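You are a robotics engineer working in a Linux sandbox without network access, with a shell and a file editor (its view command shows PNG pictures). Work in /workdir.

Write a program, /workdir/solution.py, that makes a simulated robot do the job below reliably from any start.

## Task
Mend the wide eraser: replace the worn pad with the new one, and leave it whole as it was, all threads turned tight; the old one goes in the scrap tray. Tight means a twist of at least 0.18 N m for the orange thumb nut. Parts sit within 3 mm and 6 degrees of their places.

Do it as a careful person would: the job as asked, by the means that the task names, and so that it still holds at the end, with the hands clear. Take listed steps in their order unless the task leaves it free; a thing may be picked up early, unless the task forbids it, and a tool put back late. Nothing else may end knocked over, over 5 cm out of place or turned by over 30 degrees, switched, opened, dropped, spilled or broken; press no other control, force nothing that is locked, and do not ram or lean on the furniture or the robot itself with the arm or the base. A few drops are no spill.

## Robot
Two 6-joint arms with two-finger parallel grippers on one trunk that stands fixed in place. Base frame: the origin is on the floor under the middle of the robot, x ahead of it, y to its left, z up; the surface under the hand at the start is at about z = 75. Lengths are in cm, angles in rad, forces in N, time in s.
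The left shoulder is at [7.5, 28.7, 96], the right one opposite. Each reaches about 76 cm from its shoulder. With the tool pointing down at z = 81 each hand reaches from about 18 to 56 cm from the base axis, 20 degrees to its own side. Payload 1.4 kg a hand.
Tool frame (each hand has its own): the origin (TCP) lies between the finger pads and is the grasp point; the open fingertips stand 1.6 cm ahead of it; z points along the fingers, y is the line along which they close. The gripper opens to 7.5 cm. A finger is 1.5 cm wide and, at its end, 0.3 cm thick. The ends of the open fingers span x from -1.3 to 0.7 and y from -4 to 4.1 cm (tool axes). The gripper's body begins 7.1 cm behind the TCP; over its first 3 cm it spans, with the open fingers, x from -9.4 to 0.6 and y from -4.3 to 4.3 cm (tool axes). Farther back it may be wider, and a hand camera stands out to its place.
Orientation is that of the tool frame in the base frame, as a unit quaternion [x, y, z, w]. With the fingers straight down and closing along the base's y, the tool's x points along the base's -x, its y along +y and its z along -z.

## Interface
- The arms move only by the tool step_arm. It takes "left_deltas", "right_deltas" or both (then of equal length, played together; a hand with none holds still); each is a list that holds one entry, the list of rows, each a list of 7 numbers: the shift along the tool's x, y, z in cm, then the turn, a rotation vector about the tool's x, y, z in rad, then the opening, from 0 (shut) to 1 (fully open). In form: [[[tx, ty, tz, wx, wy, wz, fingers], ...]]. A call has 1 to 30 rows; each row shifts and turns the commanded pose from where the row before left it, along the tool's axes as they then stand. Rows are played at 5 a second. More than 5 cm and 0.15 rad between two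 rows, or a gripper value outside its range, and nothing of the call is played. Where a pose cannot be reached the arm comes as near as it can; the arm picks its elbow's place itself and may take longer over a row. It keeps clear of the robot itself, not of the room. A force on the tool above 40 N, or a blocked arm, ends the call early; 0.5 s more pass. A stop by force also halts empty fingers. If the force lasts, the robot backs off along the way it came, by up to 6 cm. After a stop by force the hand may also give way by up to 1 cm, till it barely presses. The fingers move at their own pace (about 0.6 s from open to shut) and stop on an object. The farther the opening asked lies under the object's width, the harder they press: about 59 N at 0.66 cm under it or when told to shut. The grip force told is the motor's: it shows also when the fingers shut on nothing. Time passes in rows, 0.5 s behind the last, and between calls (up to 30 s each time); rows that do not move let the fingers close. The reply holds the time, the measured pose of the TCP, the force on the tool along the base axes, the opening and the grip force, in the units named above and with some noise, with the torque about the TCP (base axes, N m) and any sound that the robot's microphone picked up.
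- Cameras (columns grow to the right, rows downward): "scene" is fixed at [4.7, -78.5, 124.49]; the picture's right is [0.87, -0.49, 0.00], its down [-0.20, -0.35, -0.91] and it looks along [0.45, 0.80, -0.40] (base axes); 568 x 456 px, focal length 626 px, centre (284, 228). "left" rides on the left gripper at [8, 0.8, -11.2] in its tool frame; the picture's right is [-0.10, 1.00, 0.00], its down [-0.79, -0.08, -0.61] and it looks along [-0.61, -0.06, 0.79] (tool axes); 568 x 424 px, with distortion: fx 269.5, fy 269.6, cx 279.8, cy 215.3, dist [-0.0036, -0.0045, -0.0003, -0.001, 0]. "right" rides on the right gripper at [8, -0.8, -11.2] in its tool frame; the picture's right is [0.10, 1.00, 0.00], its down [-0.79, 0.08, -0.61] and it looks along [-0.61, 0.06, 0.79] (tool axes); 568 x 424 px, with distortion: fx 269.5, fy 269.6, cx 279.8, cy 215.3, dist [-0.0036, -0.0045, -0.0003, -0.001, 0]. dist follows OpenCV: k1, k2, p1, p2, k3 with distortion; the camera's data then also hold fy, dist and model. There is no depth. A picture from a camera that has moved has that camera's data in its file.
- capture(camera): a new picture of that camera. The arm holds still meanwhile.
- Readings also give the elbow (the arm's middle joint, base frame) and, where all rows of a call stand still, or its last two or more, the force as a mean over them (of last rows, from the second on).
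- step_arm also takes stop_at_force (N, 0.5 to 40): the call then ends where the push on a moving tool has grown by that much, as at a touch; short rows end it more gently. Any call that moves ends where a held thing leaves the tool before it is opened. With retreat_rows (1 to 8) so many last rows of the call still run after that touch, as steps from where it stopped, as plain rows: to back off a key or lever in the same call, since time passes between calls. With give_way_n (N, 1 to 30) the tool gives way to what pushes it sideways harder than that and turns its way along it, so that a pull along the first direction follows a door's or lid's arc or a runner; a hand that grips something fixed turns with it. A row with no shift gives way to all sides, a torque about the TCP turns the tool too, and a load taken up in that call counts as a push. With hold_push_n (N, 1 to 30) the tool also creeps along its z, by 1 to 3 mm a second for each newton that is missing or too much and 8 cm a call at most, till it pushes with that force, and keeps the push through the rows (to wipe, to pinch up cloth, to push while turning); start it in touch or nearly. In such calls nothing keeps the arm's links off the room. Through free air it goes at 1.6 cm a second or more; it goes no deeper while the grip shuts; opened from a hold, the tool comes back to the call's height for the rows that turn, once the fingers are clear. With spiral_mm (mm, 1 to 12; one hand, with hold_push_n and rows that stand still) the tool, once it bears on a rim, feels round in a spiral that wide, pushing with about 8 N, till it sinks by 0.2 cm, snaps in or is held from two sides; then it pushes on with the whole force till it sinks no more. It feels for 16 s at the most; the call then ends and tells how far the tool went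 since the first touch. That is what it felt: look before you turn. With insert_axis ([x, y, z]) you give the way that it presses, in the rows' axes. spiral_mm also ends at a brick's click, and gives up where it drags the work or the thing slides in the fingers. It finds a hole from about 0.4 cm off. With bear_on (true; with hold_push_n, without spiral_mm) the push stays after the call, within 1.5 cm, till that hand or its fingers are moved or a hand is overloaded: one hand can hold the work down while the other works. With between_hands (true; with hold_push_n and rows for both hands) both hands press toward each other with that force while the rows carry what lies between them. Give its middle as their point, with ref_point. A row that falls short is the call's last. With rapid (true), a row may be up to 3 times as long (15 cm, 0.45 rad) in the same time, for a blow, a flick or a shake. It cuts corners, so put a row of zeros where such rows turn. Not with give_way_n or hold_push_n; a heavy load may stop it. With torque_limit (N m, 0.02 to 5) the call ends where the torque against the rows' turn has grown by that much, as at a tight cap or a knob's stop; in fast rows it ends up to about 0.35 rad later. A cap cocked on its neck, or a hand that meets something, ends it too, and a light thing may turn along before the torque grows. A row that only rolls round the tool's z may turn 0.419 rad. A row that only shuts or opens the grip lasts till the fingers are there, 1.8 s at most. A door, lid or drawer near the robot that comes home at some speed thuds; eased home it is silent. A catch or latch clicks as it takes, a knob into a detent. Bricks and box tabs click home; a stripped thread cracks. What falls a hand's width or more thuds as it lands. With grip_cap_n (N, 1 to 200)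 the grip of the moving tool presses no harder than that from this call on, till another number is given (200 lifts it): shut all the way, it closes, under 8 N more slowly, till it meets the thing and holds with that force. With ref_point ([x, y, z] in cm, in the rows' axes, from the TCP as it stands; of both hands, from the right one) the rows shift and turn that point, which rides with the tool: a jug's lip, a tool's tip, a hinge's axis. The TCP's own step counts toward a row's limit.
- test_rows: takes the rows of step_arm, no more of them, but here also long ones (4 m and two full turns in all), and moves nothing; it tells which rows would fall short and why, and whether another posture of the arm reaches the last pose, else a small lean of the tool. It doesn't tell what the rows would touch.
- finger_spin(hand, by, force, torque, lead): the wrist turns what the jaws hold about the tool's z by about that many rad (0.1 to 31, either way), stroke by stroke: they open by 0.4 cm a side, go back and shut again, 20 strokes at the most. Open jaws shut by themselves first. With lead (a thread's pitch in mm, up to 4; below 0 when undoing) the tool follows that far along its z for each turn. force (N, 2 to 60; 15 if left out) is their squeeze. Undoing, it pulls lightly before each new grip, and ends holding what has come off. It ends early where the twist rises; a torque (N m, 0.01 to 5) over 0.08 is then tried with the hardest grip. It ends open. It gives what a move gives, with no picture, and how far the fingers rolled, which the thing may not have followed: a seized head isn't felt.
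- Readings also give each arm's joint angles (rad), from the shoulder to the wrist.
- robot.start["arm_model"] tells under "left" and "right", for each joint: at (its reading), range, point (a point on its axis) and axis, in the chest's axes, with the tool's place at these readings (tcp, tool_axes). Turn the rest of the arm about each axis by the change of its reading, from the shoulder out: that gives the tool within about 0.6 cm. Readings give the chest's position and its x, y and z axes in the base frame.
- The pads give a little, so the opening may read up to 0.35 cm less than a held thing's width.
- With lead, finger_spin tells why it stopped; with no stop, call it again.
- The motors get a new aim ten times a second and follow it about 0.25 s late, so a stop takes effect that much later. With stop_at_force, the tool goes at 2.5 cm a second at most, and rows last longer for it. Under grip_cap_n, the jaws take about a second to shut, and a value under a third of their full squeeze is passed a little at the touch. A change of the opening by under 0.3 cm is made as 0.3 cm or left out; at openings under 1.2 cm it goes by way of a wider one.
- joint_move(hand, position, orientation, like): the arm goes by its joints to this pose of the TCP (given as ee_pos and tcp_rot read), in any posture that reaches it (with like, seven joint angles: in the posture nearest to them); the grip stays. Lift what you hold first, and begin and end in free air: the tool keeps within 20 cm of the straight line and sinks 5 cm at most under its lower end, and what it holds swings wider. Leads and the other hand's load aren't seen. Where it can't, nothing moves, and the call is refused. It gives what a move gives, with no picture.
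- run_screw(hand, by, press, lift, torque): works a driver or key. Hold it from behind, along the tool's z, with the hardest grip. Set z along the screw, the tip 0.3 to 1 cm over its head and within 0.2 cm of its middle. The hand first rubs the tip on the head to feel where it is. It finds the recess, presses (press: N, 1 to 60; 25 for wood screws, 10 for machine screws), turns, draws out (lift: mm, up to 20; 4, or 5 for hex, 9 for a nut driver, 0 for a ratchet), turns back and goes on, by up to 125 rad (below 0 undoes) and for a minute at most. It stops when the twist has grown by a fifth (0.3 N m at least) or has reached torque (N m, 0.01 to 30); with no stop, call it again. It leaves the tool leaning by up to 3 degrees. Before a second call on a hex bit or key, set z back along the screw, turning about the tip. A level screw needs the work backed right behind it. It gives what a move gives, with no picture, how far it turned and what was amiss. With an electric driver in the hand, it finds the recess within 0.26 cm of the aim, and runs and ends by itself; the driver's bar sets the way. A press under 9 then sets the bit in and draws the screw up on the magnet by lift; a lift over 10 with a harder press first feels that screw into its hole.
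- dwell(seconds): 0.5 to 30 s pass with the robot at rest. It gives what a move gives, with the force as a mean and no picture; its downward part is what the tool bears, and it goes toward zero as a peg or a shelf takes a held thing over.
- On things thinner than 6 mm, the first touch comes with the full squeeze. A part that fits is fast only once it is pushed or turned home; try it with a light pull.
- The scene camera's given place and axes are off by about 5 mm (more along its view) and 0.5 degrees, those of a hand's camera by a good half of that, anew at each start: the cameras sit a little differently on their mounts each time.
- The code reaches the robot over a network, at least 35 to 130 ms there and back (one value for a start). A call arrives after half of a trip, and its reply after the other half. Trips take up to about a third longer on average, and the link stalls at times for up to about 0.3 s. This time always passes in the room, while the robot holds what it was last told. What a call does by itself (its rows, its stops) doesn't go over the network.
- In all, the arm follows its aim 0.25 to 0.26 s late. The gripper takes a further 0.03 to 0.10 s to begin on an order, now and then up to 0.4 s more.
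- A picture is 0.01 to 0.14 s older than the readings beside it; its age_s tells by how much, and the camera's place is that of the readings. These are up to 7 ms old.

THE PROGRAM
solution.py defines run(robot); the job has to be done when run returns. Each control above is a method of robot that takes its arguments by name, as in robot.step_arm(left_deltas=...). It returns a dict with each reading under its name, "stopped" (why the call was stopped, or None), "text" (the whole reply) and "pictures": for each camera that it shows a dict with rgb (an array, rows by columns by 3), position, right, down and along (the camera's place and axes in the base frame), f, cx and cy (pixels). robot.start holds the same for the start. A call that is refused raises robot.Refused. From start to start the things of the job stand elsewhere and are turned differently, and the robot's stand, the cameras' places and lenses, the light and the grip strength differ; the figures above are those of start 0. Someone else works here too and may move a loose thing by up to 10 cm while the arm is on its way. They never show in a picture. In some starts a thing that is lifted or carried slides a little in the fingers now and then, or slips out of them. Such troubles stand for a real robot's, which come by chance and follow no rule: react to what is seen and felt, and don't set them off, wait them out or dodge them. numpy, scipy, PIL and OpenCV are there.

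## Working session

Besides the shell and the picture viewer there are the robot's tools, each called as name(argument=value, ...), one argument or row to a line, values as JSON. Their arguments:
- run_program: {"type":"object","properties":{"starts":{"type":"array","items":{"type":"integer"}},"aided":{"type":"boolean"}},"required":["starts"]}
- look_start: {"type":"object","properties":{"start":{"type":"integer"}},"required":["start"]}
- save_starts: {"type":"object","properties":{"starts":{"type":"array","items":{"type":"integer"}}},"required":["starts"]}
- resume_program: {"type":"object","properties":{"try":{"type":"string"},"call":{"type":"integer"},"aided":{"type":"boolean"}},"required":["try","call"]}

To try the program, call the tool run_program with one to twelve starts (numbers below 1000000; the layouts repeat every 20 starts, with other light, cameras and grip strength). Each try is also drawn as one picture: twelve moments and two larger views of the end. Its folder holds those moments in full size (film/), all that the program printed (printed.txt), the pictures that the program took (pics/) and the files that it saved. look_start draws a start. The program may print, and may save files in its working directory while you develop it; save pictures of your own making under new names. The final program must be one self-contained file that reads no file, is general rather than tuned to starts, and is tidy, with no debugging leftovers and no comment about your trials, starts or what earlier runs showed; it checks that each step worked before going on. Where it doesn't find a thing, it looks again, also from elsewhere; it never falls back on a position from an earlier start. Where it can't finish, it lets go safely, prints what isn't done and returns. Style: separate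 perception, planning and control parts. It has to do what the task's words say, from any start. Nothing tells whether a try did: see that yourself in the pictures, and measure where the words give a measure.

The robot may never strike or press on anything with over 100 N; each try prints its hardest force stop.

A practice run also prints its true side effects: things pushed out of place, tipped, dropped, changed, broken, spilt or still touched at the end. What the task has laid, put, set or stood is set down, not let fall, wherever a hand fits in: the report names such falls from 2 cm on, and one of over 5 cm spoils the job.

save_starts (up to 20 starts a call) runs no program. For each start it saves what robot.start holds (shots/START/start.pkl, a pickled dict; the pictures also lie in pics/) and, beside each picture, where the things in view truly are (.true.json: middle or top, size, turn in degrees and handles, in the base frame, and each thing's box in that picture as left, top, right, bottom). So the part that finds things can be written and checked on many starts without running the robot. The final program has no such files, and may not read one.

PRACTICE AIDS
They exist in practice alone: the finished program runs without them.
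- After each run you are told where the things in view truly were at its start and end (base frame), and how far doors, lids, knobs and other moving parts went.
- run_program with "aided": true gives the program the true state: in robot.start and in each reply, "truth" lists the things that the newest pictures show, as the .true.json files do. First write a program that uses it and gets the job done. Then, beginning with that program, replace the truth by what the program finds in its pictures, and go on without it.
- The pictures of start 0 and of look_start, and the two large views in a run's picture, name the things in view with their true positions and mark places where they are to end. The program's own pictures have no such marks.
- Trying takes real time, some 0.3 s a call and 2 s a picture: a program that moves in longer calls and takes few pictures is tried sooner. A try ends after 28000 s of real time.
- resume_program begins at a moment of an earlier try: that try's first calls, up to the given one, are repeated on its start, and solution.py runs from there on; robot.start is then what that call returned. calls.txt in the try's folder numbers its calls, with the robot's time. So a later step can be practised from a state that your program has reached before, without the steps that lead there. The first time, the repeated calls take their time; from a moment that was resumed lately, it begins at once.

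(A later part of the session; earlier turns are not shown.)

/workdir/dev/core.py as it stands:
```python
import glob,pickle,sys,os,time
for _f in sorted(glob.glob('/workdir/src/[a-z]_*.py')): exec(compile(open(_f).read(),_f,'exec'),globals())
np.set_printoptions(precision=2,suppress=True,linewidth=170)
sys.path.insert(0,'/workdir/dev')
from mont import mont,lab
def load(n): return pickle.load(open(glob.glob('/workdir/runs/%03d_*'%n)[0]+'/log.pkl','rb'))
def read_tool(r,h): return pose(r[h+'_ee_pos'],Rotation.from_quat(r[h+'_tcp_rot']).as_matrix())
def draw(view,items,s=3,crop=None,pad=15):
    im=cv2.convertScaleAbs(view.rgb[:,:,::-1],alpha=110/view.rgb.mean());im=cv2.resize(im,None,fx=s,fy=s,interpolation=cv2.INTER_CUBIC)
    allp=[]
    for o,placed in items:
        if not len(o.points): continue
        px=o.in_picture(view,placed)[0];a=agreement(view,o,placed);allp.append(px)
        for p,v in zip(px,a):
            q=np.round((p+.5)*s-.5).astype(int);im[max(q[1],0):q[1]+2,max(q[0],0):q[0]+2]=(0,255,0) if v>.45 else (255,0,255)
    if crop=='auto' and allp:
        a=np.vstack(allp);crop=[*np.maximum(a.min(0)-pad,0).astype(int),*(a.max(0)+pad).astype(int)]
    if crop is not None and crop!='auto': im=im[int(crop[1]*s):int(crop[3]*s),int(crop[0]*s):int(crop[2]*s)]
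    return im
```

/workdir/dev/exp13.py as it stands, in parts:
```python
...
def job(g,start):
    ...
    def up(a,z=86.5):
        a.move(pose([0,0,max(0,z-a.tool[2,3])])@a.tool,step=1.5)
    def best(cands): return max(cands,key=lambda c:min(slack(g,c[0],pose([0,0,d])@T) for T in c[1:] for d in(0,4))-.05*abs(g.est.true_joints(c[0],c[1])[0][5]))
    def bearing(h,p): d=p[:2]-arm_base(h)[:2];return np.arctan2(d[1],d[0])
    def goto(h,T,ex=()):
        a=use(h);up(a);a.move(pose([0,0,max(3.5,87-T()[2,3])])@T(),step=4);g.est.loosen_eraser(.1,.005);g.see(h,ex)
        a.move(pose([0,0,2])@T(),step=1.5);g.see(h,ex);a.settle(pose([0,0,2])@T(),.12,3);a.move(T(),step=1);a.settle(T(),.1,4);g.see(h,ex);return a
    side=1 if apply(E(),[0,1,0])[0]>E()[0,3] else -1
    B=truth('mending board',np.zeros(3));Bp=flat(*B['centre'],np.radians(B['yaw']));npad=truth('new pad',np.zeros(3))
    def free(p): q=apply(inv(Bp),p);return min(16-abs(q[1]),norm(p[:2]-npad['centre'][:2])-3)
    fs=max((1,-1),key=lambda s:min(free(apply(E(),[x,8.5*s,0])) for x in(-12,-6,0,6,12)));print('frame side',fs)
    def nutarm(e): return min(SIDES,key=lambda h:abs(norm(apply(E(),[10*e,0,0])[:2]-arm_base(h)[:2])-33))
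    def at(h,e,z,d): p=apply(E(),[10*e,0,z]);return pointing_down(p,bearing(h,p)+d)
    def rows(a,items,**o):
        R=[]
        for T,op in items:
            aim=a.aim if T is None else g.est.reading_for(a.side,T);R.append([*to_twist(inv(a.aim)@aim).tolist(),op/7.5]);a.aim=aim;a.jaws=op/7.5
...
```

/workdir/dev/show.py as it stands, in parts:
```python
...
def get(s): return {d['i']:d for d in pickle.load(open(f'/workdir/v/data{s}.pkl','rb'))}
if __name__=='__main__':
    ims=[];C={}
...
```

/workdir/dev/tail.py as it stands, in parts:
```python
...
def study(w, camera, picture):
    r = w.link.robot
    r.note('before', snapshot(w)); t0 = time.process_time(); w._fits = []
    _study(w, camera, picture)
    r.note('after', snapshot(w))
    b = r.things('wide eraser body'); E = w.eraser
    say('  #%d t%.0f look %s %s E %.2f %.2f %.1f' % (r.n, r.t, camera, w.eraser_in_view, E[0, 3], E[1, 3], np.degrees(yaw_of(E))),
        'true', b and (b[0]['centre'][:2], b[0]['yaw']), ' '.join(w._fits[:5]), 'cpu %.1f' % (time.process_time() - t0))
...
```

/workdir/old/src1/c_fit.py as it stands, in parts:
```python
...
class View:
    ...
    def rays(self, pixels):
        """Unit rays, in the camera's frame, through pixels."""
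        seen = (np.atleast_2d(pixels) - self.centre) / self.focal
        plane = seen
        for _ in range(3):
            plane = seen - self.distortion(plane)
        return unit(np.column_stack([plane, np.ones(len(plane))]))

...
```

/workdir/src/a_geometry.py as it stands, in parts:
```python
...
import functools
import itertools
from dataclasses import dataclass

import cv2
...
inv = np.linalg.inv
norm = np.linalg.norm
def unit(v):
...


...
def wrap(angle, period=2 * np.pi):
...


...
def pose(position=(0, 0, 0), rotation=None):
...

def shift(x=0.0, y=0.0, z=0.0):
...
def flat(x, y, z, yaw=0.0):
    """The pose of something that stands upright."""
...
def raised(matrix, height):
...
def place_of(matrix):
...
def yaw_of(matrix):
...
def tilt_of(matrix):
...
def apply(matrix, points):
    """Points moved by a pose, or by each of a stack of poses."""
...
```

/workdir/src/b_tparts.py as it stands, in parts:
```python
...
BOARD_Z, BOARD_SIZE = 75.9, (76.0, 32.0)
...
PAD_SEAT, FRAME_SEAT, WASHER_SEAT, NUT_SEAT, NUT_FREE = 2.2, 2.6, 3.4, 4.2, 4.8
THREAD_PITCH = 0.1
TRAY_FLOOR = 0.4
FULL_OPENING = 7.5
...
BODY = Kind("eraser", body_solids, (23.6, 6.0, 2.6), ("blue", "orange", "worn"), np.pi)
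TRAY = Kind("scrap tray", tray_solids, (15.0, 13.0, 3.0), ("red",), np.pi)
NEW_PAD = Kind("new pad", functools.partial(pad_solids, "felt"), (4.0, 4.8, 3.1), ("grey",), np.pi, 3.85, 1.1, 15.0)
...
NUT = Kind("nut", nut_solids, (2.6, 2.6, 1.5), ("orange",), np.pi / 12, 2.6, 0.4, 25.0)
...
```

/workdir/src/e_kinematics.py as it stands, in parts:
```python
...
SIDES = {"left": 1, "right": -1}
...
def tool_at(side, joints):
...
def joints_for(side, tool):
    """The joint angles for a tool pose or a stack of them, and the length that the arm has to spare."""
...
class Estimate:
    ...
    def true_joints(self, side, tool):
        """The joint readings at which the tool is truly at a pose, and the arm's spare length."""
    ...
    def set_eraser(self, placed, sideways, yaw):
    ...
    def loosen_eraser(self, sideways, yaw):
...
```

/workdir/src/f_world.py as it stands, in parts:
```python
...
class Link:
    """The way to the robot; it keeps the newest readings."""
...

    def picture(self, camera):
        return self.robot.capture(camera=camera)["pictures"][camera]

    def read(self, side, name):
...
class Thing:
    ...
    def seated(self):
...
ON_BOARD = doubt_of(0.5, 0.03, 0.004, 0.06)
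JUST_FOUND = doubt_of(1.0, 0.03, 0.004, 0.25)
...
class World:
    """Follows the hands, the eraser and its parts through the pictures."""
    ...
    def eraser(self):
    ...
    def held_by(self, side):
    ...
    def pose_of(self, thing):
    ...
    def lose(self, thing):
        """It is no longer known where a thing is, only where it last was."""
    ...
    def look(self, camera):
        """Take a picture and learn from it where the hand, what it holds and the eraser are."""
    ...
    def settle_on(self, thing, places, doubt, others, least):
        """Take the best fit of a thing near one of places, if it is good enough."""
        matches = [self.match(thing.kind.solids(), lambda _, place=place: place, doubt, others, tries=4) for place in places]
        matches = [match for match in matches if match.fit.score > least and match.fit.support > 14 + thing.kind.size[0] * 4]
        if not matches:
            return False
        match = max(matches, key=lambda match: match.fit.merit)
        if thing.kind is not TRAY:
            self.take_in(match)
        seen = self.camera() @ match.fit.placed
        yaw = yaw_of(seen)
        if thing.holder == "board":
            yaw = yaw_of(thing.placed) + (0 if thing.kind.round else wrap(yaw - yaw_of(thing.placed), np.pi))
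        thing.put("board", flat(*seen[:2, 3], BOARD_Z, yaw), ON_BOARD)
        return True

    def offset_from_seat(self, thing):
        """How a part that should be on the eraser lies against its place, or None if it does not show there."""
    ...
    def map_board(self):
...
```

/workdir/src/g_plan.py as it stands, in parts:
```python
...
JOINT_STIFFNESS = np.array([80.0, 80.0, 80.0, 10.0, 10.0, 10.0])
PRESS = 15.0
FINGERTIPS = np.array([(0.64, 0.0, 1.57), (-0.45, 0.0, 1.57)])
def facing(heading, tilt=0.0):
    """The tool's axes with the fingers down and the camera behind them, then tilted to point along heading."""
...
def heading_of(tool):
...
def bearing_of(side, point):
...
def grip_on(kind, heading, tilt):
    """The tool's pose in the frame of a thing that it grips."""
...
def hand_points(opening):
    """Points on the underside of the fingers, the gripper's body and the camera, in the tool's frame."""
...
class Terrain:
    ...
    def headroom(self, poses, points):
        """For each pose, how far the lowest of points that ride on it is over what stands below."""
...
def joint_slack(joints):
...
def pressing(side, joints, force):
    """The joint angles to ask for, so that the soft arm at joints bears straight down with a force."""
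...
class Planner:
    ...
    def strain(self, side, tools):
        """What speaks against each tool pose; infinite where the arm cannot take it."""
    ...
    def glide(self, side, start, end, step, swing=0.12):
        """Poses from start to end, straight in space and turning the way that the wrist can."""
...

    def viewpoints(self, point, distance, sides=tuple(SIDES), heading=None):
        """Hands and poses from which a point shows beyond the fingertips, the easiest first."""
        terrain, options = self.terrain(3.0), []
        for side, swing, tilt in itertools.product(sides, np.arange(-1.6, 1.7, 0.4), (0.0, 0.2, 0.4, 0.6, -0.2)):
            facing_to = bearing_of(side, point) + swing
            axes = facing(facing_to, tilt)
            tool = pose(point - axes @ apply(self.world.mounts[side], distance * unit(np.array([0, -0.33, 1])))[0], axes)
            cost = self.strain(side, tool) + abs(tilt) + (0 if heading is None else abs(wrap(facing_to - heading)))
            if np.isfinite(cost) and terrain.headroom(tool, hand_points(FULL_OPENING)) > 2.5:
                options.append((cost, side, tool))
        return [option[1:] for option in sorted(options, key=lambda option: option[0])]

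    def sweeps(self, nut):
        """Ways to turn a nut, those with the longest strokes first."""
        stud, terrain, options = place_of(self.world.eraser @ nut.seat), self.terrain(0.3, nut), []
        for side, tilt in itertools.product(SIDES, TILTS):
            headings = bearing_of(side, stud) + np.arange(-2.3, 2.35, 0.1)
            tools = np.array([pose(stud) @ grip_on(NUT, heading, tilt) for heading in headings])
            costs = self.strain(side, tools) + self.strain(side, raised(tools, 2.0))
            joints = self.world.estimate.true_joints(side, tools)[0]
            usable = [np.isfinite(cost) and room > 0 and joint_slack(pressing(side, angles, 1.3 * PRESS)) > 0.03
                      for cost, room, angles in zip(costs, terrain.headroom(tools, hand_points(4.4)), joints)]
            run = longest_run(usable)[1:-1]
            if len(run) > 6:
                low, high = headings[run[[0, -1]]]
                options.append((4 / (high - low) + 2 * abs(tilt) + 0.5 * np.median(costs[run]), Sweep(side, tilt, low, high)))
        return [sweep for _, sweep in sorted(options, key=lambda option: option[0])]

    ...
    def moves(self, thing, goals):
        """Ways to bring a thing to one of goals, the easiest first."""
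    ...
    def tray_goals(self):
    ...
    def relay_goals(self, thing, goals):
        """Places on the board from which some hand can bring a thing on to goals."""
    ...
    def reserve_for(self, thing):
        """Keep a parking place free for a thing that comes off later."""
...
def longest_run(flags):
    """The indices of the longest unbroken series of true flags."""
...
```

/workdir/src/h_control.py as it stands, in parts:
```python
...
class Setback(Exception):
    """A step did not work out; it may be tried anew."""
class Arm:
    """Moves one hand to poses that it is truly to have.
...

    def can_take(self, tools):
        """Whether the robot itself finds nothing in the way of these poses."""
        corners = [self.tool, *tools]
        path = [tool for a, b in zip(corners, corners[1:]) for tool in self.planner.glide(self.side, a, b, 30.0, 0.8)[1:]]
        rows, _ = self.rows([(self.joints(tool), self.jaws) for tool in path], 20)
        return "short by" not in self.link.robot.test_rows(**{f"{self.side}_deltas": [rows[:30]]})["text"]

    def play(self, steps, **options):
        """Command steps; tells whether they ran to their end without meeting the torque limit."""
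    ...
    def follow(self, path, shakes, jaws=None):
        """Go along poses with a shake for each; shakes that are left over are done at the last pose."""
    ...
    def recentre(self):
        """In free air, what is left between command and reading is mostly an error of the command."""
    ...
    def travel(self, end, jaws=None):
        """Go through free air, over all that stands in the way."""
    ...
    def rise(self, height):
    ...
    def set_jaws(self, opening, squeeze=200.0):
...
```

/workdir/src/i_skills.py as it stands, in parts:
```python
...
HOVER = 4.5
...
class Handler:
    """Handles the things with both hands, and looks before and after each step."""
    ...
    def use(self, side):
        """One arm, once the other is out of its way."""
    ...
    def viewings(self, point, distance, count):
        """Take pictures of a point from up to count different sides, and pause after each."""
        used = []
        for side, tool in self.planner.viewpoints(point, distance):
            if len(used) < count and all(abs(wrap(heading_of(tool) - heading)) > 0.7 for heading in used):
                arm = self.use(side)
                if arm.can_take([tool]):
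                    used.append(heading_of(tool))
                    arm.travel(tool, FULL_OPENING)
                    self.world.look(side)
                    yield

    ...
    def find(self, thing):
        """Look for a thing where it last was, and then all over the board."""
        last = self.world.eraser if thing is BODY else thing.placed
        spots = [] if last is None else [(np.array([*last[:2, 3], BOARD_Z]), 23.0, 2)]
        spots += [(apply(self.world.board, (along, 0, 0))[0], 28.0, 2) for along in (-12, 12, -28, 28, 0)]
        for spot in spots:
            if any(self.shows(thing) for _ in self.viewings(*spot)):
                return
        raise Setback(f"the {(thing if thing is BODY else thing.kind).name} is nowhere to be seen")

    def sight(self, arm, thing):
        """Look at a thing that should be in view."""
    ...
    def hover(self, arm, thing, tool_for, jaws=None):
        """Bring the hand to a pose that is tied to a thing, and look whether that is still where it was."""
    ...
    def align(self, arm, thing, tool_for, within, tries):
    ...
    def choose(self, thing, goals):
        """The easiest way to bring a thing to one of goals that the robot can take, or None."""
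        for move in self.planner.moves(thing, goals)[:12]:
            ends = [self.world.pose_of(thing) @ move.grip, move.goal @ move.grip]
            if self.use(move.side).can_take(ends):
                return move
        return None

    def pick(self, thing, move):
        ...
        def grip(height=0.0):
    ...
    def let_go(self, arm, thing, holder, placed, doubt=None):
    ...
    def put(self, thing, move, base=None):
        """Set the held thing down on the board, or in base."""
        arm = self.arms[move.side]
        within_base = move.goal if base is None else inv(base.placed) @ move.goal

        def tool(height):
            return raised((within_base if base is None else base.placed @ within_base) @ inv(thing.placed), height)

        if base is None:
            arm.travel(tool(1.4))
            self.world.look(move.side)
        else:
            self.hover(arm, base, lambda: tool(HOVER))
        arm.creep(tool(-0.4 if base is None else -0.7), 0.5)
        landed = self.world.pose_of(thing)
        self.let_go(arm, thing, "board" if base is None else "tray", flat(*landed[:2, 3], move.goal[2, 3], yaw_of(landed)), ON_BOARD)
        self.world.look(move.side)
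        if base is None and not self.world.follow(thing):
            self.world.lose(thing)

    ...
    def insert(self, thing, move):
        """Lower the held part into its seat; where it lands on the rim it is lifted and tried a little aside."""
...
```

View /workdir/v/a.png

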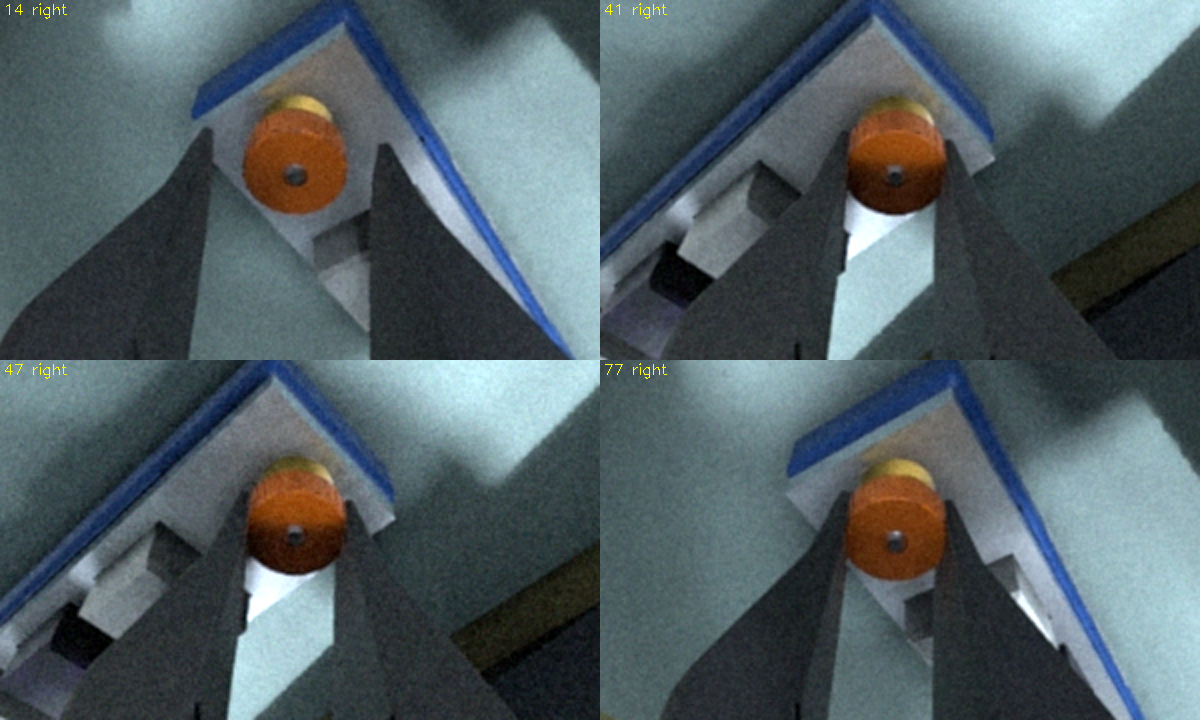

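```bash
cd /workdir; python3 - <<'E'
def sub(p,a,b):
    p='/workdir/src/'+p;s=open(p).read();assert s.count(a)==1,(p,a,s.count(a));open(p,'w').write(s.replace(a,b))
sub('a_geometry.py','import itertools\n','import itertools\nimport re\n')
sub('h_control.py','''    def can_take(self, tools):
        """Whether the robot itself finds nothing in the way of these poses."""
        corners = [self.tool, *tools]
        path = [tool for a, b in zip(corners, corners[1:]) for tool in self.planner.glide(self.side, a, b, 30.0, 0.8)[1:]]
        rows, _ = self.rows([(self.joints(tool), self.jaws) for tool in path], 20)
        return "short by" not in self.link.robot.test_rows(**{f"{self.side}_deltas": [rows[:30]]})["text"]
''','''    def reaches(self, angles):
        """For each of some sets of joint angles, whether the robot finds nothing of itself in the way."""
        lead = np.linspace(joints_for(self.side, self.aim)[0], angles[0], 5)[1:-1]
        rows, _ = self.rows([(joints, self.jaws) for joints in [*lead, *angles]], 100)
        short = re.search(r"fall short: row ([\\d, ]+)", self.link.ask("test_rows", **{f"{self.side}_deltas": [rows]}))
        numbers = re.findall(r"\\d+", short[1]) if short else []
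        return np.array([str(len(lead) + k + 1) not in numbers for k in range(len(angles))])

    def can_take(self, tool):
        return self.reaches([self.joints(raised(tool, height)) for height in (2.0, -0.7)]).all()
''')
sub('f_world.py','''    def picture(self, camera):''','''    def ask(self, control, **arguments):
        return getattr(self.robot, control)(**arguments)["text"]

    def picture(self, camera):''')
sub('g_plan.py','PRESS = 15.0','PRESS = 20.0')
sub('g_plan.py','''    def viewpoints(self, point, distance, sides=tuple(SIDES), heading=None):
        """Hands and poses from which a point shows beyond the fingertips, the easiest first."""
        terrain, options = self.terrain(3.0), []
        for side, swing, tilt in itertools.product(sides, np.arange(-1.6, 1.7, 0.4), (0.0, 0.2, 0.4, 0.6, -0.2)):
            facing_to = bearing_of(side, point) + swing
            axes = facing(facing_to, tilt)
            tool = pose(point - axes @ apply(self.world.mounts[side], distance * unit(np.array([0, -0.33, 1])))[0], axes)
            cost = self.strain(side, tool) + abs(tilt) + (0 if heading is None else abs(wrap(facing_to - heading)))
            if np.isfinite(cost) and terrain.headroom(tool, hand_points(FULL_OPENING)) > 2.5:
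                options.append((cost, side, tool))
''','''    def viewpoints(self, point, distance, sides):
        """Hands and poses from which a point shows just beyond the fingertips, the easiest first."""
        terrain, options = self.terrain(3.0), []
        for side, swing, tilt in itertools.product(sides, np.arange(-1.6, 1.7, 0.4), (0.0, 0.2, 0.4, -0.2)):
            axes = facing(bearing_of(side, point) + swing, tilt)
            tool = pose(point - axes @ apply(self.world.mounts[side], distance * unit(np.array([0, -0.12, 1])))[0], axes)
            tool[2, 3] = max(tool[2, 3], BOARD_Z + 10.0)
            cost = self.strain(side, tool) + abs(tilt)
            if np.isfinite(cost) and terrain.headroom(tool, hand_points(FULL_OPENING)) > 2.0:
                options.append((cost, side, tool))
''')
sub('g_plan.py','joint_slack(pressing(side, angles, 1.3 * PRESS)) > 0.03','joint_slack(pressing(side, angles, PRESS)) > 0.03')
sub('i_skills.py','''        used = []
        for side, tool in self.planner.viewpoints(point, distance):
            if len(used) < count and all(abs(wrap(heading_of(tool) - heading)) > 0.7 for heading in used):
                arm = self.use(side)
                if arm.can_take([tool]):
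                    used.append(heading_of(tool))
                    arm.travel(tool, FULL_OPENING)
''','''        used, laden = [], [side for side in SIDES if self.world.held_by(side)]
        for side, tool in self.planner.viewpoints(point, distance, laden or SIDES):
            if len(used) < count and all(abs(wrap(heading_of(tool) - heading)) > 0.7 for heading in used):
                arm = self.use(side)
                if arm.can_take(tool):
                    used.append(heading_of(tool))
                    arm.travel(tool, None if laden else FULL_OPENING)
''')
sub('i_skills.py','BOARD_Z]), 23.0, 2)]','BOARD_Z]), 29.0, 2)]')
sub('i_skills.py','[0], 28.0, 2)','[0], 36.0, 2)')
sub('i_skills.py','''            ends = [self.world.pose_of(thing) @ move.grip, move.goal @ move.grip]
            if self.use(move.side).can_take(ends):
''','''            arm = self.use(move.side)
            if arm.can_take(self.world.pose_of(thing) @ move.grip) and arm.can_take(move.goal @ move.grip):
''')
s=open('/workdir/src/i_skills.py').read()
s+='''
    def sits(self, thing):
        """Whether a part is seen in its place on the eraser; if it lies askew, that is noted."""
        off = self.world.offset_from_seat(thing)
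        if not is_slight(off):
            for _ in self.viewings(place_of(self.world.pose_of(thing)), 26.0, 2):
                again = self.world.offset_from_seat(thing)
                off = off if again is None else again
                if is_slight(off):
                    break
        if off is None:
            self.world.lose(thing)
        elif not is_slight(off):
            thing.placed = thing.placed @ off
        return is_slight(off)


def is_slight(off):
    return off is not None and norm(off[:2, 3]) < 0.28 and abs(off[2, 3]) < 0.22 and tilt_of(off) < 0.09
'''
open('/workdir/src/i_skills.py','w').write(s)
E
cat > src/j_nuts.py <<'E'


# ======================================================================================
# Control: turning the nuts
# ======================================================================================

TURNS_TO_FREE = (NUT_FREE - NUT_SEAT) / THREAD_PITCH
TWIST_AIM, TWIST_ENOUGH = 0.27, 0.21
WRIST_DRAG = 0.16
NUT_JAWS, NUT_PINCH = 4.4, 2.2


class Spanner:
    """Turns one nut with one hand, stroke by stroke.

    Wherever the nut resists, the hand bears down on it so that the eraser does not turn along."""

    def __init__(self, handler, nut):
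        self.handler, self.world, self.nut = handler, handler.world, nut
        self.sweep = self.arm = None
        self.choose_sweep(SIDES)
        for share in (0.85, 0.5, 0.15):
            heading = self.sweep.low + share * (self.sweep.high - self.sweep.low)
            handler.hover(self.arm, nut, lambda: self.tool(heading, HOVER), NUT_JAWS)
        self.choose_sweep([self.arm.side])

    def choose_sweep(self, sides):
        for self.sweep in self.handler.planner.sweeps(self.nut):
            if self.sweep.side in sides:
                self.arm = self.handler.use(self.sweep.side)
                headings = np.linspace(self.sweep.low - 0.1, self.sweep.high + 0.1, 24)
                clear = [self.arm.reaches([self.joints(heading, press) for heading in headings]) for press in (0, 1.15 * PRESS)]
                run = headings[longest_run(clear[0] & clear[1])]
                if len(run) and run[-1] - run[0] > 0.8:
                    self.sweep.low, self.sweep.high = run[0] + 0.1, run[-1] - 0.1
                    return
        raise Setback("no hand can turn the nut")

    def tool(self, heading, height=0.0):
        return pose(place_of(self.world.pose_of(self.nut)) + Z * height) @ grip_on(NUT, heading, self.sweep.tilt)

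    def joints(self, heading, press=0.0):
        return pressing(self.arm.side, self.arm.joints(self.tool(heading)), press)

    def arc(self, start, end, step):
        return np.linspace(start, end, int(np.ceil(abs(end - start) / step)) + 1)[1:]

    def come_down(self, heading):
        self.handler.hover(self.arm, self.nut, lambda: self.tool(heading, 2.5), NUT_JAWS)
        self.handler.align(self.arm, self.nut, lambda: self.tool(heading), 0.11, 3)

    def note_turn(self, by):
        height = np.clip(self.nut.placed[2, 3] + THREAD_PITCH * by / (2 * np.pi), NUT_SEAT, NUT_FREE)
        self.nut.placed = shift(self.nut.seat[0, 3], 0, height)

    def swing_back(self, start, end):
        """Open, roll the hand from one heading to another, and see where the eraser is now."""
        back = [self.joints(heading) for heading in self.arc(start, end, 0.38)] or [self.joints(end)]
        back += [back[-1] + shake * Arm.SHAKE for shake in Arm.SETTLING]
        self.arm.play([(None, NUT_JAWS), *((joints, NUT_JAWS) for joints in back)], rapid=True)
        self.arm.recentre()
        self.world.estimate.loosen_eraser(0.2, 0.02)
        self.handler.sight(self.arm, self.nut)
        self.handler.align(self.arm, self.nut, lambda: self.tool(end), 0.25, 2)

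    def spin(self, by):
        """Turn the loose nut in quick strokes; the hand begins at the sweep's near end."""
        start, far = (self.sweep.low, self.sweep.high) if by > 0 else (self.sweep.high, self.sweep.low)
        count = int(np.ceil(by / (far - start)))
        for _ in range(count):
            end, press = start + by / count, 0.0 if by > 0 else 3.0
            stroke = [self.joints(heading, press) for heading in self.arc(start, end, 0.38)]
            self.arm.play([(joints, NUT_PINCH) for joints in [None, *stroke, self.joints(end)]], rapid=True)
            if self.arm.fell_short or abs(self.arm.opening - NUT.across) > 0.45:
                self.arm.set_jaws(NUT_JAWS)
                raise Setback("a stroke at the nut went amiss")
            self.note_turn(end - start)
            self.swing_back(end, start)

    def bear_down(self, heading, press):
        self.arm.set_jaws(0.0)
        if abs(self.arm.opening - NUT.across) > 0.45:
            self.arm.set_jaws(NUT_JAWS)
            raise Setback("the fingers did not get the nut")
        self.arm.play([(self.joints(heading, share * press), 0.0) for share in (0.3, 0.6, 0.85, 1.0)])

    def turn_pressed(self, start, end, press):
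        """Returns the twist that the wrist then exerts, from how far it lags behind its command."""
        self.arm.play([(self.joints(heading, press), 0.0) for heading in self.arc(start, end, 0.11)])
        side, reading = self.arm.side, self.world.link.reading(self.arm.side)
        if self.arm.fell_short:
            self.arm.aim = tool_at(side, pressing(side, joints_for(side, reading)[0], press))
            self.ease(press)
            self.arm.set_jaws(NUT_JAWS)
            raise Setback("a stroke at the nut went amiss")
        self.note_turn(end - start)
        lag = joints_for(side, self.arm.aim)[0] - joints_for(side, reading)[0]
        held = pressing(side, joints_for(side, reading)[0], press) - joints_for(side, reading)[0]
        return -SIDES[side] * (lag - held)[5] * JOINT_STIFFNESS[5] / -self.arm.tool[2, 2]

    def ease(self, press):
        """Take twist and weight off the nut; returns the heading at which the hand then stands."""
        joints = joints_for(self.arm.side, self.world.link.reading(self.arm.side))[0]
        self.arm.play([(pressing(self.arm.side, joints, share * press), 0.0) for share in (1.0, 0.6, 0.3, 0.0, -0.1)])
        middle = (self.sweep.low + self.sweep.high) / 2
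        return middle + wrap(heading_of(self.arm.tool) - middle)

    def undo(self):
        low, high = self.sweep.low, self.sweep.high
        self.come_down(low)
        turns_left = (NUT_FREE - self.nut.placed[2, 3]) / THREAD_PITCH
        for _ in range(int(np.ceil(0.8 / (high - low))) if turns_left > TURNS_TO_FREE - 0.2 else 0):
            self.bear_down(low, 0.8 * PRESS)
            self.turn_pressed(low, min(low + 1.0, high), 0.8 * PRESS)
            self.swing_back(self.ease(0.8 * PRESS), low)
        self.spin(2 * np.pi * (turns_left + 0.6))
        self.arm.rise(2.5)

    def do_up(self):
        """Run the nut down and tighten it; returns the twist that it has taken."""
        self.come_down(self.sweep.high)
        turns_left = (self.nut.placed[2, 3] - NUT_SEAT) / THREAD_PITCH
        if turns_left > 1.2:
            self.spin(-2 * np.pi * (turns_left - 1.0))
        twist = self.tighten(PRESS)
        self.arm.rise(HOVER)
        return twist

    def tighten(self, press):
        """Turn on in short steps till the twist has risen enough over the wrist's own drag."""
        drags, twist, seated_for, turned = [], 0.0, 0.0, 0.0
        while twist < TWIST_AIM and seated_for < 0.75 and turned < 6 * np.pi:
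            heading = self.sweep.high
            self.bear_down(heading, press)
            while twist < TWIST_AIM and seated_for < 0.75 and heading > self.sweep.low + 0.02:
                step = min(0.07 if twist > 0.08 else 0.22, heading - self.sweep.low)
                drags.append(-self.turn_pressed(heading, heading - step, press))
                twist = drags[-1] - min(np.median(drags), WRIST_DRAG)
                seated_for = seated_for + step if twist > 0.08 else 0.0
                heading, turned = heading - step, turned + step
            heading = self.ease(press)
            self.swing_back(heading, self.sweep.high if twist < TWIST_AIM else heading)
        return twist
E
cat > src/k_job.py <<'E'


# ======================================================================================
# The job
# ======================================================================================

ATTEMPTS = 7


class Job:
    """Takes the eraser apart, changes the pad and builds it up again."""

    def __init__(self, robot):
        self.world = World(Link(robot))
        self.handler = Handler(self.world)
        self.planner = self.handler.planner

    def steps(self):
        world, ends = self.world, ("first", "second")
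        steps = [("find the eraser, the new pad and the tray", self.survey)]
        for end, nut, washer in zip(ends, world.nuts, world.washers):
            steps += [(f"undo the {end} nut", self.undo, nut), (f"take off the {end} nut", self.park, nut),
                      (f"take off the {end} washer", self.park, washer)]
        steps += [("take off the frame", self.park, world.frame), ("put the worn pad in the scrap tray", self.scrap),
                  ("seat the new pad", self.seat, world.new_pad), ("check the outer pads", self.check_outer_pads),
                  ("put on the frame", self.seat, world.frame)]
        for end, nut, washer in list(zip(ends, world.nuts, world.washers))[::-1]:
            steps += [(f"put on the {end} washer", self.seat, washer), (f"put on the {end} nut", self.seat, nut),
                      (f"tighten the {end} nut", self.tighten, nut)]
        return steps + [("check the mended eraser", self.inspect)]

    def run(self):
        steps = self.steps()
        while steps and self.persist(*steps[0]):
            steps.pop(0)
        self.leave()
        print("Not done: " + "; ".join(step[0] for step in steps) if steps else "The eraser is mended.")

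    def persist(self, name, step, *arguments):
        for _ in range(ATTEMPTS):
            try:
                if step != self.survey:
                    self.find_lost()
                step(*arguments)
                return True
            except (Setback, self.world.link.robot.Refused) as setback:
                print(f"While trying to {name}: {setback}.")
        return False

    def find_lost(self):
        if not self.world.eraser_known:
            self.handler.find(BODY)
        for thing in self.world.things:
            if thing.holder is None:
                self.handler.find(thing)

    def survey(self):
        world = self.world
        for camera in (*SIDES, "scene"):
            world.look(camera)
            world.map_board()
            for thing in (world.tray, world.new_pad):
                if world.eraser_known and thing.holder is None:
                    world.follow(thing)
        if not world.eraser_known:
            self.handler.find(BODY)
        for thing in (world.new_pad, world.tray):
            thing.doubt = JUST_FOUND
            self.handler.find(thing)
            world.map_board()
        self.planner.reserve_for(world.frame)

    def undo(self, nut):
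        Spanner(self.handler, nut).undo()
        self.world.look(self.world.eye)
        off = self.world.offset_from_seat(nut)
        if off is not None and off[2, 3] < -0.25:
            nut.placed = raised(nut.placed, max(off[2, 3], NUT_SEAT - NUT_FREE))
            raise Setback("the nut has not risen")

    def take_up(self, thing, goals_for):
        """Get a thing into a hand that can bring it to one of its goals, by way of the board if need be."""
        for _ in range(3):
            goals = goals_for(thing)
            move = self.handler.choose(thing, goals)
            stopover = None if move else self.handler.choose(thing, self.planner.relay_goals(thing, goals))
            if not move and not stopover:
                break
            if thing.holder not in SIDES:
                self.handler.pick(thing, move or stopover)
            if move:
                return move
            self.handler.put(thing, stopover)
            self.find_lost()
        raise Setback(f"no hand can bring the {thing.kind.name} to its place")

    def park(self, thing):
        if thing.holder != "board":
            self.handler.put(thing, self.take_up(thing, self.planner.parking_goals))

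    def scrap(self):
        world, pad = self.world, self.world.worn_pad
        if not world.in_tray(pad):
            self.handler.put(pad, self.take_up(pad, lambda _: self.planner.tray_goals()), world.tray)
        if not world.in_tray(pad):
            raise Setback("the worn pad is not seen in the tray")

    def seat(self, thing):
        self.handler.insert(thing, self.take_up(thing, self.planner.seat_goals))
        self.world.look(self.world.eye)
        if not self.handler.sits(thing):
            raise Setback(f"the {thing.kind.name} does not sit right")

    def check_outer_pads(self):
        for pad in self.world.outer_pads:
            if pad.holder != "eraser" or not self.handler.sits(pad):
                self.find_lost()
                self.seat(pad)

    def tighten(self, nut):
        twist = Spanner(self.handler, nut).do_up()
        self.world.look(self.world.eye)
        off = self.world.offset_from_seat(nut)
        if off is not None and off[2, 3] > 0.25:
            nut.placed = raised(nut.placed, min(off[2, 3], NUT_FREE - NUT_SEAT))
            raise Setback("the nut has not gone down")
        if twist < TWIST_ENOUGH:
            raise Setback(f"the nut has taken only {twist:.2f} N m")
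        nut.seated()

    def inspect(self):
        world = self.world
        unseen = [*world.nuts, world.frame, world.new_pad, *world.outer_pads]
        for part in (world.new_pad, *world.nuts):
            for _ in self.handler.viewings(place_of(world.pose_of(part)), 26.0, 2 * bool(unseen)):
                unseen = [thing for thing in unseen if not is_slight(world.offset_from_seat(thing))]
                if not unseen:
                    return
        raise Setback(f"the {unseen[0].kind.name} is not seen in its place")

    def leave(self):
        """Set down what a hand still holds, and take both hands away."""
        for side, arm in self.handler.arms.items():
            thing = self.world.held_by(side)
            if thing:
                self.persist(f"set down the {thing.kind.name}", self.park, thing)
            self.persist(f"take the {side} hand away", arm.rest)


def run(robot):
    Job(robot).run()
E
python3 - <<'E'
def sub(p,a,b):
    p='/workdir/src/'+p;s=open(p).read();assert s.count(a)==1,(p,a,s.count(a));open(p,'w').write(s.replace(a,b))
sub('k_job.py','''                if step != self.survey:
                    self.find_lost()
                step(*arguments)''','''                step(*arguments)''')
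sub('k_job.py','''        Spanner(self.handler, nut).undo()''','''        self.find_lost()
        Spanner(self.handler, nut).undo()''')
sub('k_job.py','''        for _ in range(3):
            goals = goals_for(thing)''','''        for _ in range(3):
            self.find_lost()
            goals = goals_for(thing)''')
sub('k_job.py','''            self.handler.put(thing, stopover)
            self.find_lost()
''','''            self.handler.put(thing, stopover)
''')
sub('k_job.py','''        if thing.holder != "board":
            self.handler.put(thing, self.take_up(thing, self.planner.parking_goals))
''','''        self.find_lost()
        if thing.holder != "board":
            self.handler.put(thing, self.take_up(thing, self.planner.parking_goals))
''')
sub('k_job.py','''        if not world.in_tray(pad):
            self.handler.put(''','''        self.find_lost()
        if not world.in_tray(pad):
            self.handler.put(''')
sub('k_job.py','''                self.find_lost()
                self.seat(pad)''','''                self.seat(pad)''')
sub('k_job.py','''        twist = Spanner(''','''        self.find_lost()
        twist = Spanner(''')
sub('i_skills.py','''        self.let_go(arm, thing, "board" if base is None else "tray", flat(*landed[:2, 3], move.goal[2, 3], yaw_of(landed)), ON_BOARD)
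        self.world.look(move.side)
        if base is None and not self.world.follow(thing):''','''        self.let_go(arm, thing, "board", flat(*landed[:2, 3], move.goal[2, 3], yaw_of(landed)), ON_BOARD)
        self.world.look(move.side)
        if not self.world.follow(thing):''')
sub('f_world.py','''        thing.put("board", flat(*seen[:2, 3], BOARD_Z, yaw), ON_BOARD)
        return True
''','''        thing.put("board", flat(*seen[:2, 3], self.floor_under(thing, seen), yaw), ON_BOARD)
        return True

    def floor_under(self, thing, placed):
        inside = thing is not self.tray and self.tray.holder and (np.abs((inv(self.tray.placed) @ placed)[:2, 3]) < (7, 6)).all()
        return BOARD_Z + TRAY_FLOOR if inside else BOARD_Z

    def in_tray(self, thing):
        return thing.holder == "board" and self.floor_under(thing, thing.placed) > BOARD_Z
''')
E
cat > /tmp/plan.py <<'E'
from core import *
import pickle,json
class R: pass
def truthworld(s):
    r=R();r.start=pickle.load(open('/workdir/shots/%d/start.pkl'%s,'rb'));w=World(Link(r));T={}
    for f in glob.glob('/workdir/shots/%d/pics/*.true.json'%s):
        d=json.load(open(f))
        for t in (d if isinstance(d,list) else d['things']):
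            if 'centre' in t: T[t['name']]=t
    P=lambda n:flat(*T[n]['centre'][:2],BOARD_Z,np.radians(T[n]['yaw']))
    w.estimate.state[:]=0;w.estimate.set_eraser(P('wide eraser body'),.1,.01);w.eraser_known=True
    w.board=P('mending board');w.tray.put('board',P('scrap tray'));w.new_pad.put('board',P('new pad'));return w
if __name__=='__main__':
  for s in map(int,sys.argv[1:]):
    w=truthworld(s);pl=Planner(w);t0=time.time();out=[]
    pl.reserve_for(w.frame);out.append('res%d'%len(pl.reserved))
    def d(m): return '%s%.2f'%(m.side[0].upper(),np.arccos(-m.grip[2,2]))
    def bring(t,gf,tag):
        for _ in range(3):
            g=gf(t);ms=pl.moves(t,g)
            if ms: out.append(tag+d(ms[0]));return ms[0]
            ms=pl.moves(t,pl.relay_goals(t,g))
            if not ms: break
            out.append('relay'+d(ms[0]));t.put('board',ms[0].goal)
        out.append(tag+'NONE!!')
    def park(t,tag):
        m=bring(t,pl.parking_goals,tag)
        if m: t.put('board',m.goal)
    for n,wa in zip(w.nuts,w.washers):
        sw=pl.sweeps(n);out.append('[%s %.2f %.1f]'%(sw[0].side[0],sw[0].tilt,sw[0].high-sw[0].low) if sw else '[NONE!!]');n.placed=raised(n.placed,.6);park(n,'n');park(wa,'w')
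    park(w.frame,'f');m=bring(w.worn_pad,lambda _:pl.tray_goals(),'o')
    if m: w.worn_pad.put('board',m.goal)
    for t,tag in((w.new_pad,'p'),(w.frame,'f'),(w.washers[1],'w'),(w.nuts[1],'n'),(w.washers[0],'w'),(w.nuts[0],'n')):
        bring(t,pl.seat_goals,tag);t.seated()
    print(s,' '.join(out),'%.0fs'%(time.time()-t0),flush=True)
E
cp /tmp/plan.py dev/plan.py; cd dev; (./py plan.py 0 1 2 3 4 5 6 7 8 9 > /tmp/a.txt 2>&1 &  ./py plan.py 10 11 12 13 14 15 16 17 18 19 > /tmp/b.txt 2>&1; wait); cat /tmp/a.txt /tmp/b.txt
```

```text
0 res1 [l 0.17 3.8] nL0.17 wL0.00 [r 0.00 4.0] nR0.00 wR0.00 fR0.17 oR0.17 pL0.33 fR0.17 wR0.00 nR0.00 wL0.00 nL0.17 1s
1 res1 [r 0.00 4.0] nR0.00 wR0.00 [r 0.00 4.0] nR0.00 wR0.00 fR0.00 oR0.00 pL0.00 fR0.00 wR0.00 nR0.00 wR0.00 nR0.00 1s
2 res1 [l 0.00 4.0] nL0.17 wL0.00 [l 0.17 3.8] nL0.00 wL0.17 fL0.00 oL0.48 pL0.00 fL0.00 wL0.17 nL0.00 wL0.00 nL0.00 1s
3 res1 [l 0.00 4.0] nL0.00 wL0.00 [r 0.00 4.0] nR0.00 wR0.00 fL0.00 oR0.17 pL0.00 fL0.00 wR0.00 nR0.00 wL0.00 nL0.00 1s
4 res1 [l 0.00 4.0] nL0.00 wL0.00 [r 0.00 4.0] nR0.00 wR0.00 fL0.00 oR0.33 pL0.00 fL0.00 wR0.00 nR0.00 wL0.00 nL0.00 1s
5 res1 [l 0.00 4.0] nL0.00 wL0.17 [r 0.00 4.0] nR0.00 wR0.00 fR0.17 oR0.00 pR0.00 fR0.17 wR0.00 nR0.00 wL0.17 nL0.00 1s
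6 res1 [l 0.00 4.0] nL0.00 wL0.00 [r 0.00 4.0] nR0.00 wR0.00 fL0.00 oR0.33 pL0.00 fL0.00 wR0.00 nR0.00 wL0.00 nL0.00 1s
7 res1 [l 0.00 4.0] nL0.00 wL0.00 [l 0.00 4.0] nL0.00 wL0.00 fL0.00 oR0.17 pL0.17 fL0.00 wL0.00 nL0.00 wL0.00 nL0.00 1s
8 res1 [l 0.17 3.8] nL0.17 wL0.17 [r 0.00 4.0] nR0.00 wR0.00 fR0.00 oR0.00 pL0.48 fR0.00 wR0.00 nR0.00 wL0.17 nL0.17 1s
9 res1 [l 0.62 2.2] nL0.48 wR0.48 [r 0.00 4.0] nR0.00 wR0.00 fR0.17 oR0.17 pNONE!! fR0.17 wR0.00 nR0.00 wR0.48 nL0.48 1s
10 res1 [l 0.00 4.0] nL0.00 wL0.00 [l 0.48 2.4] nL0.33 wL0.33 fL0.00 oL0.62 pL0.00 fL0.00 wL0.33 nL0.33 wL0.00 nL0.00 1s
11 res1 [r 0.33 2.6] nR0.33 wR0.00 [r 0.00 4.0] nR0.00 wR0.00 fR0.00 oR0.00 pR0.00 fR0.00 wR0.00 nR0.00 wR0.00 nR0.33 1s
12 res1 [l 0.00 4.0] nL0.00 wL0.00 [r 0.00 4.0] nR0.00 wR0.17 fL0.00 oR0.17 pL0.00 fL0.00 wR0.17 nR0.00 wL0.00 nL0.00 1s
13 res1 [l 0.00 4.0] nL0.00 wL0.00 [l 0.00 4.0] nR0.00 wR0.00 fL0.00 oR0.17 pL0.00 fL0.00 wR0.00 nR0.00 wL0.00 nL0.00 1s
14 res1 [l 0.00 4.0] nL0.00 wL0.00 [r 0.00 4.0] nR0.00 wR0.00 fR0.00 oR0.00 pL0.00 fR0.00 wR0.00 nR0.00 wL0.00 nL0.00 1s
15 res1 [r 0.00 4.0] nL0.00 wR0.00 [r 0.00 4.0] nR0.00 wR0.00 fR0.00 oR0.00 pL0.17 fR0.00 wR0.00 nR0.00 wR0.00 nL0.00 1s
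16 res1 [l -0.33 4.4] nL0.33 wR0.62 [l 0.00 4.0] nL0.00 wL0.00 fL0.00 oL0.00 pL0.00 fL0.00 wL0.00 nL0.00 wR0.62 nL0.33 1s
17 res1 [l 0.00 4.0] nL0.00 wL0.00 [l 0.17 3.8] nL0.17 wL0.00 fL0.00 oL0.62 pL0.00 fL0.00 wL0.00 nL0.17 wL0.00 nL0.00 1s
18 res1 [l 0.00 4.0] nL0.00 wL0.00 [r 0.17 3.8] nL0.33 wR0.00 fL0.00 oR0.00 pL0.00 fL0.00 wR0.00 nL0.33 wL0.00 nL0.00 1s
19 res1 [l 0.00 4.0] nL0.00 wL0.00 [l 0.00 4.0] nL0.00 wL0.00 fL0.00 oL0.48 pL0.00 fL0.00 wL0.00 nL0.00 wL0.00 nL0.00 1s
```

```bash
cd /workdir/dev; cat > /tmp/t.py <<'E'
from plan import *
w=truthworld(9);pl=Planner(w);t=w.new_pad;print(t.placed[:3,3],np.degrees(yaw_of(t.placed)),w.eraser[:3,3],np.degrees(yaw_of(w.eraser)),w.board[:3,3],np.degrees(yaw_of(w.board)),inv(w.board)@t.placed[:,3])
ter=pl.terrain(.35,t)
for side in SIDES:
  for tilt in (.33,.48,.62,.8,.95):
    for hd in np.arange(4)*np.pi/2:
        T=t.placed@grip_on(t.kind,hd,tilt);q,sp=w.estimate.true_joints(side,T)
        if joint_slack(q)>-.25 and sp>-2: print(side,tilt,'%.2f'%hd,q,'%.1f'%sp,pl.strain(side,T),pl.strain(side,raised(T,4.5)),ter.headroom(T,hand_points(5.95)))
E
./py /tmp/t.py; python3 -c "
import cv2,numpy as np
a=cv2.imread('/workdir/shots/9/pics/000_scene.png');b=cv2.imread('/workdir/shots/9/pics/000_left.png')
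cv2.imwrite('/workdir/v/a.png',np.hstack([a[:424],b]))"
```

```text
[61.8 19.7 75.9] -87.0 [47.2 -6.1 75.9] -128.0 [46.7 -7.2 75.9] -98.0 [-28.74  11.21   0.     1.  ]
left 0.33 1.57 [0.19 1.38 0.35 1.09 1.65 0.23] 0.1 inf inf 1.080555892417408
left 0.48 1.57 [0.2  1.07 1.01 0.6  1.69 0.23] 3.7 0.07070152198336067 0.08334576397119176 1.07229172358862
left 0.62 0.00 [ 0.07  1.46  0.24  1.36  0.96 -1.42] -1.7 inf inf 1.0651363644888647
left 0.62 1.57 [0.21 0.95 1.3  0.29 1.72 0.22] 7.1 0.048659720555657315 0.050037560515668836 1.0651363644888647
left 0.8 0.00 [ 0.02  1.48  0.24  1.35  0.77 -1.47] -1.4 inf inf -0.3911650155970108
left 0.8 1.57 [ 0.23  0.86  1.58 -0.07  1.77  0.2 ] 11.1 0.044804236689440544 0.043001673730179706 1.0569571086671345
left 0.95 0.00 [-0.02  1.51  0.24  1.35  0.62 -1.52] -1.4 inf inf -2.6231246706472007
left 0.95 1.57 [ 0.24  0.83  1.75 -0.37  1.81  0.17] 14.0 0.04321918483124163 0.04067711010427606 -0.4228782937905464
```

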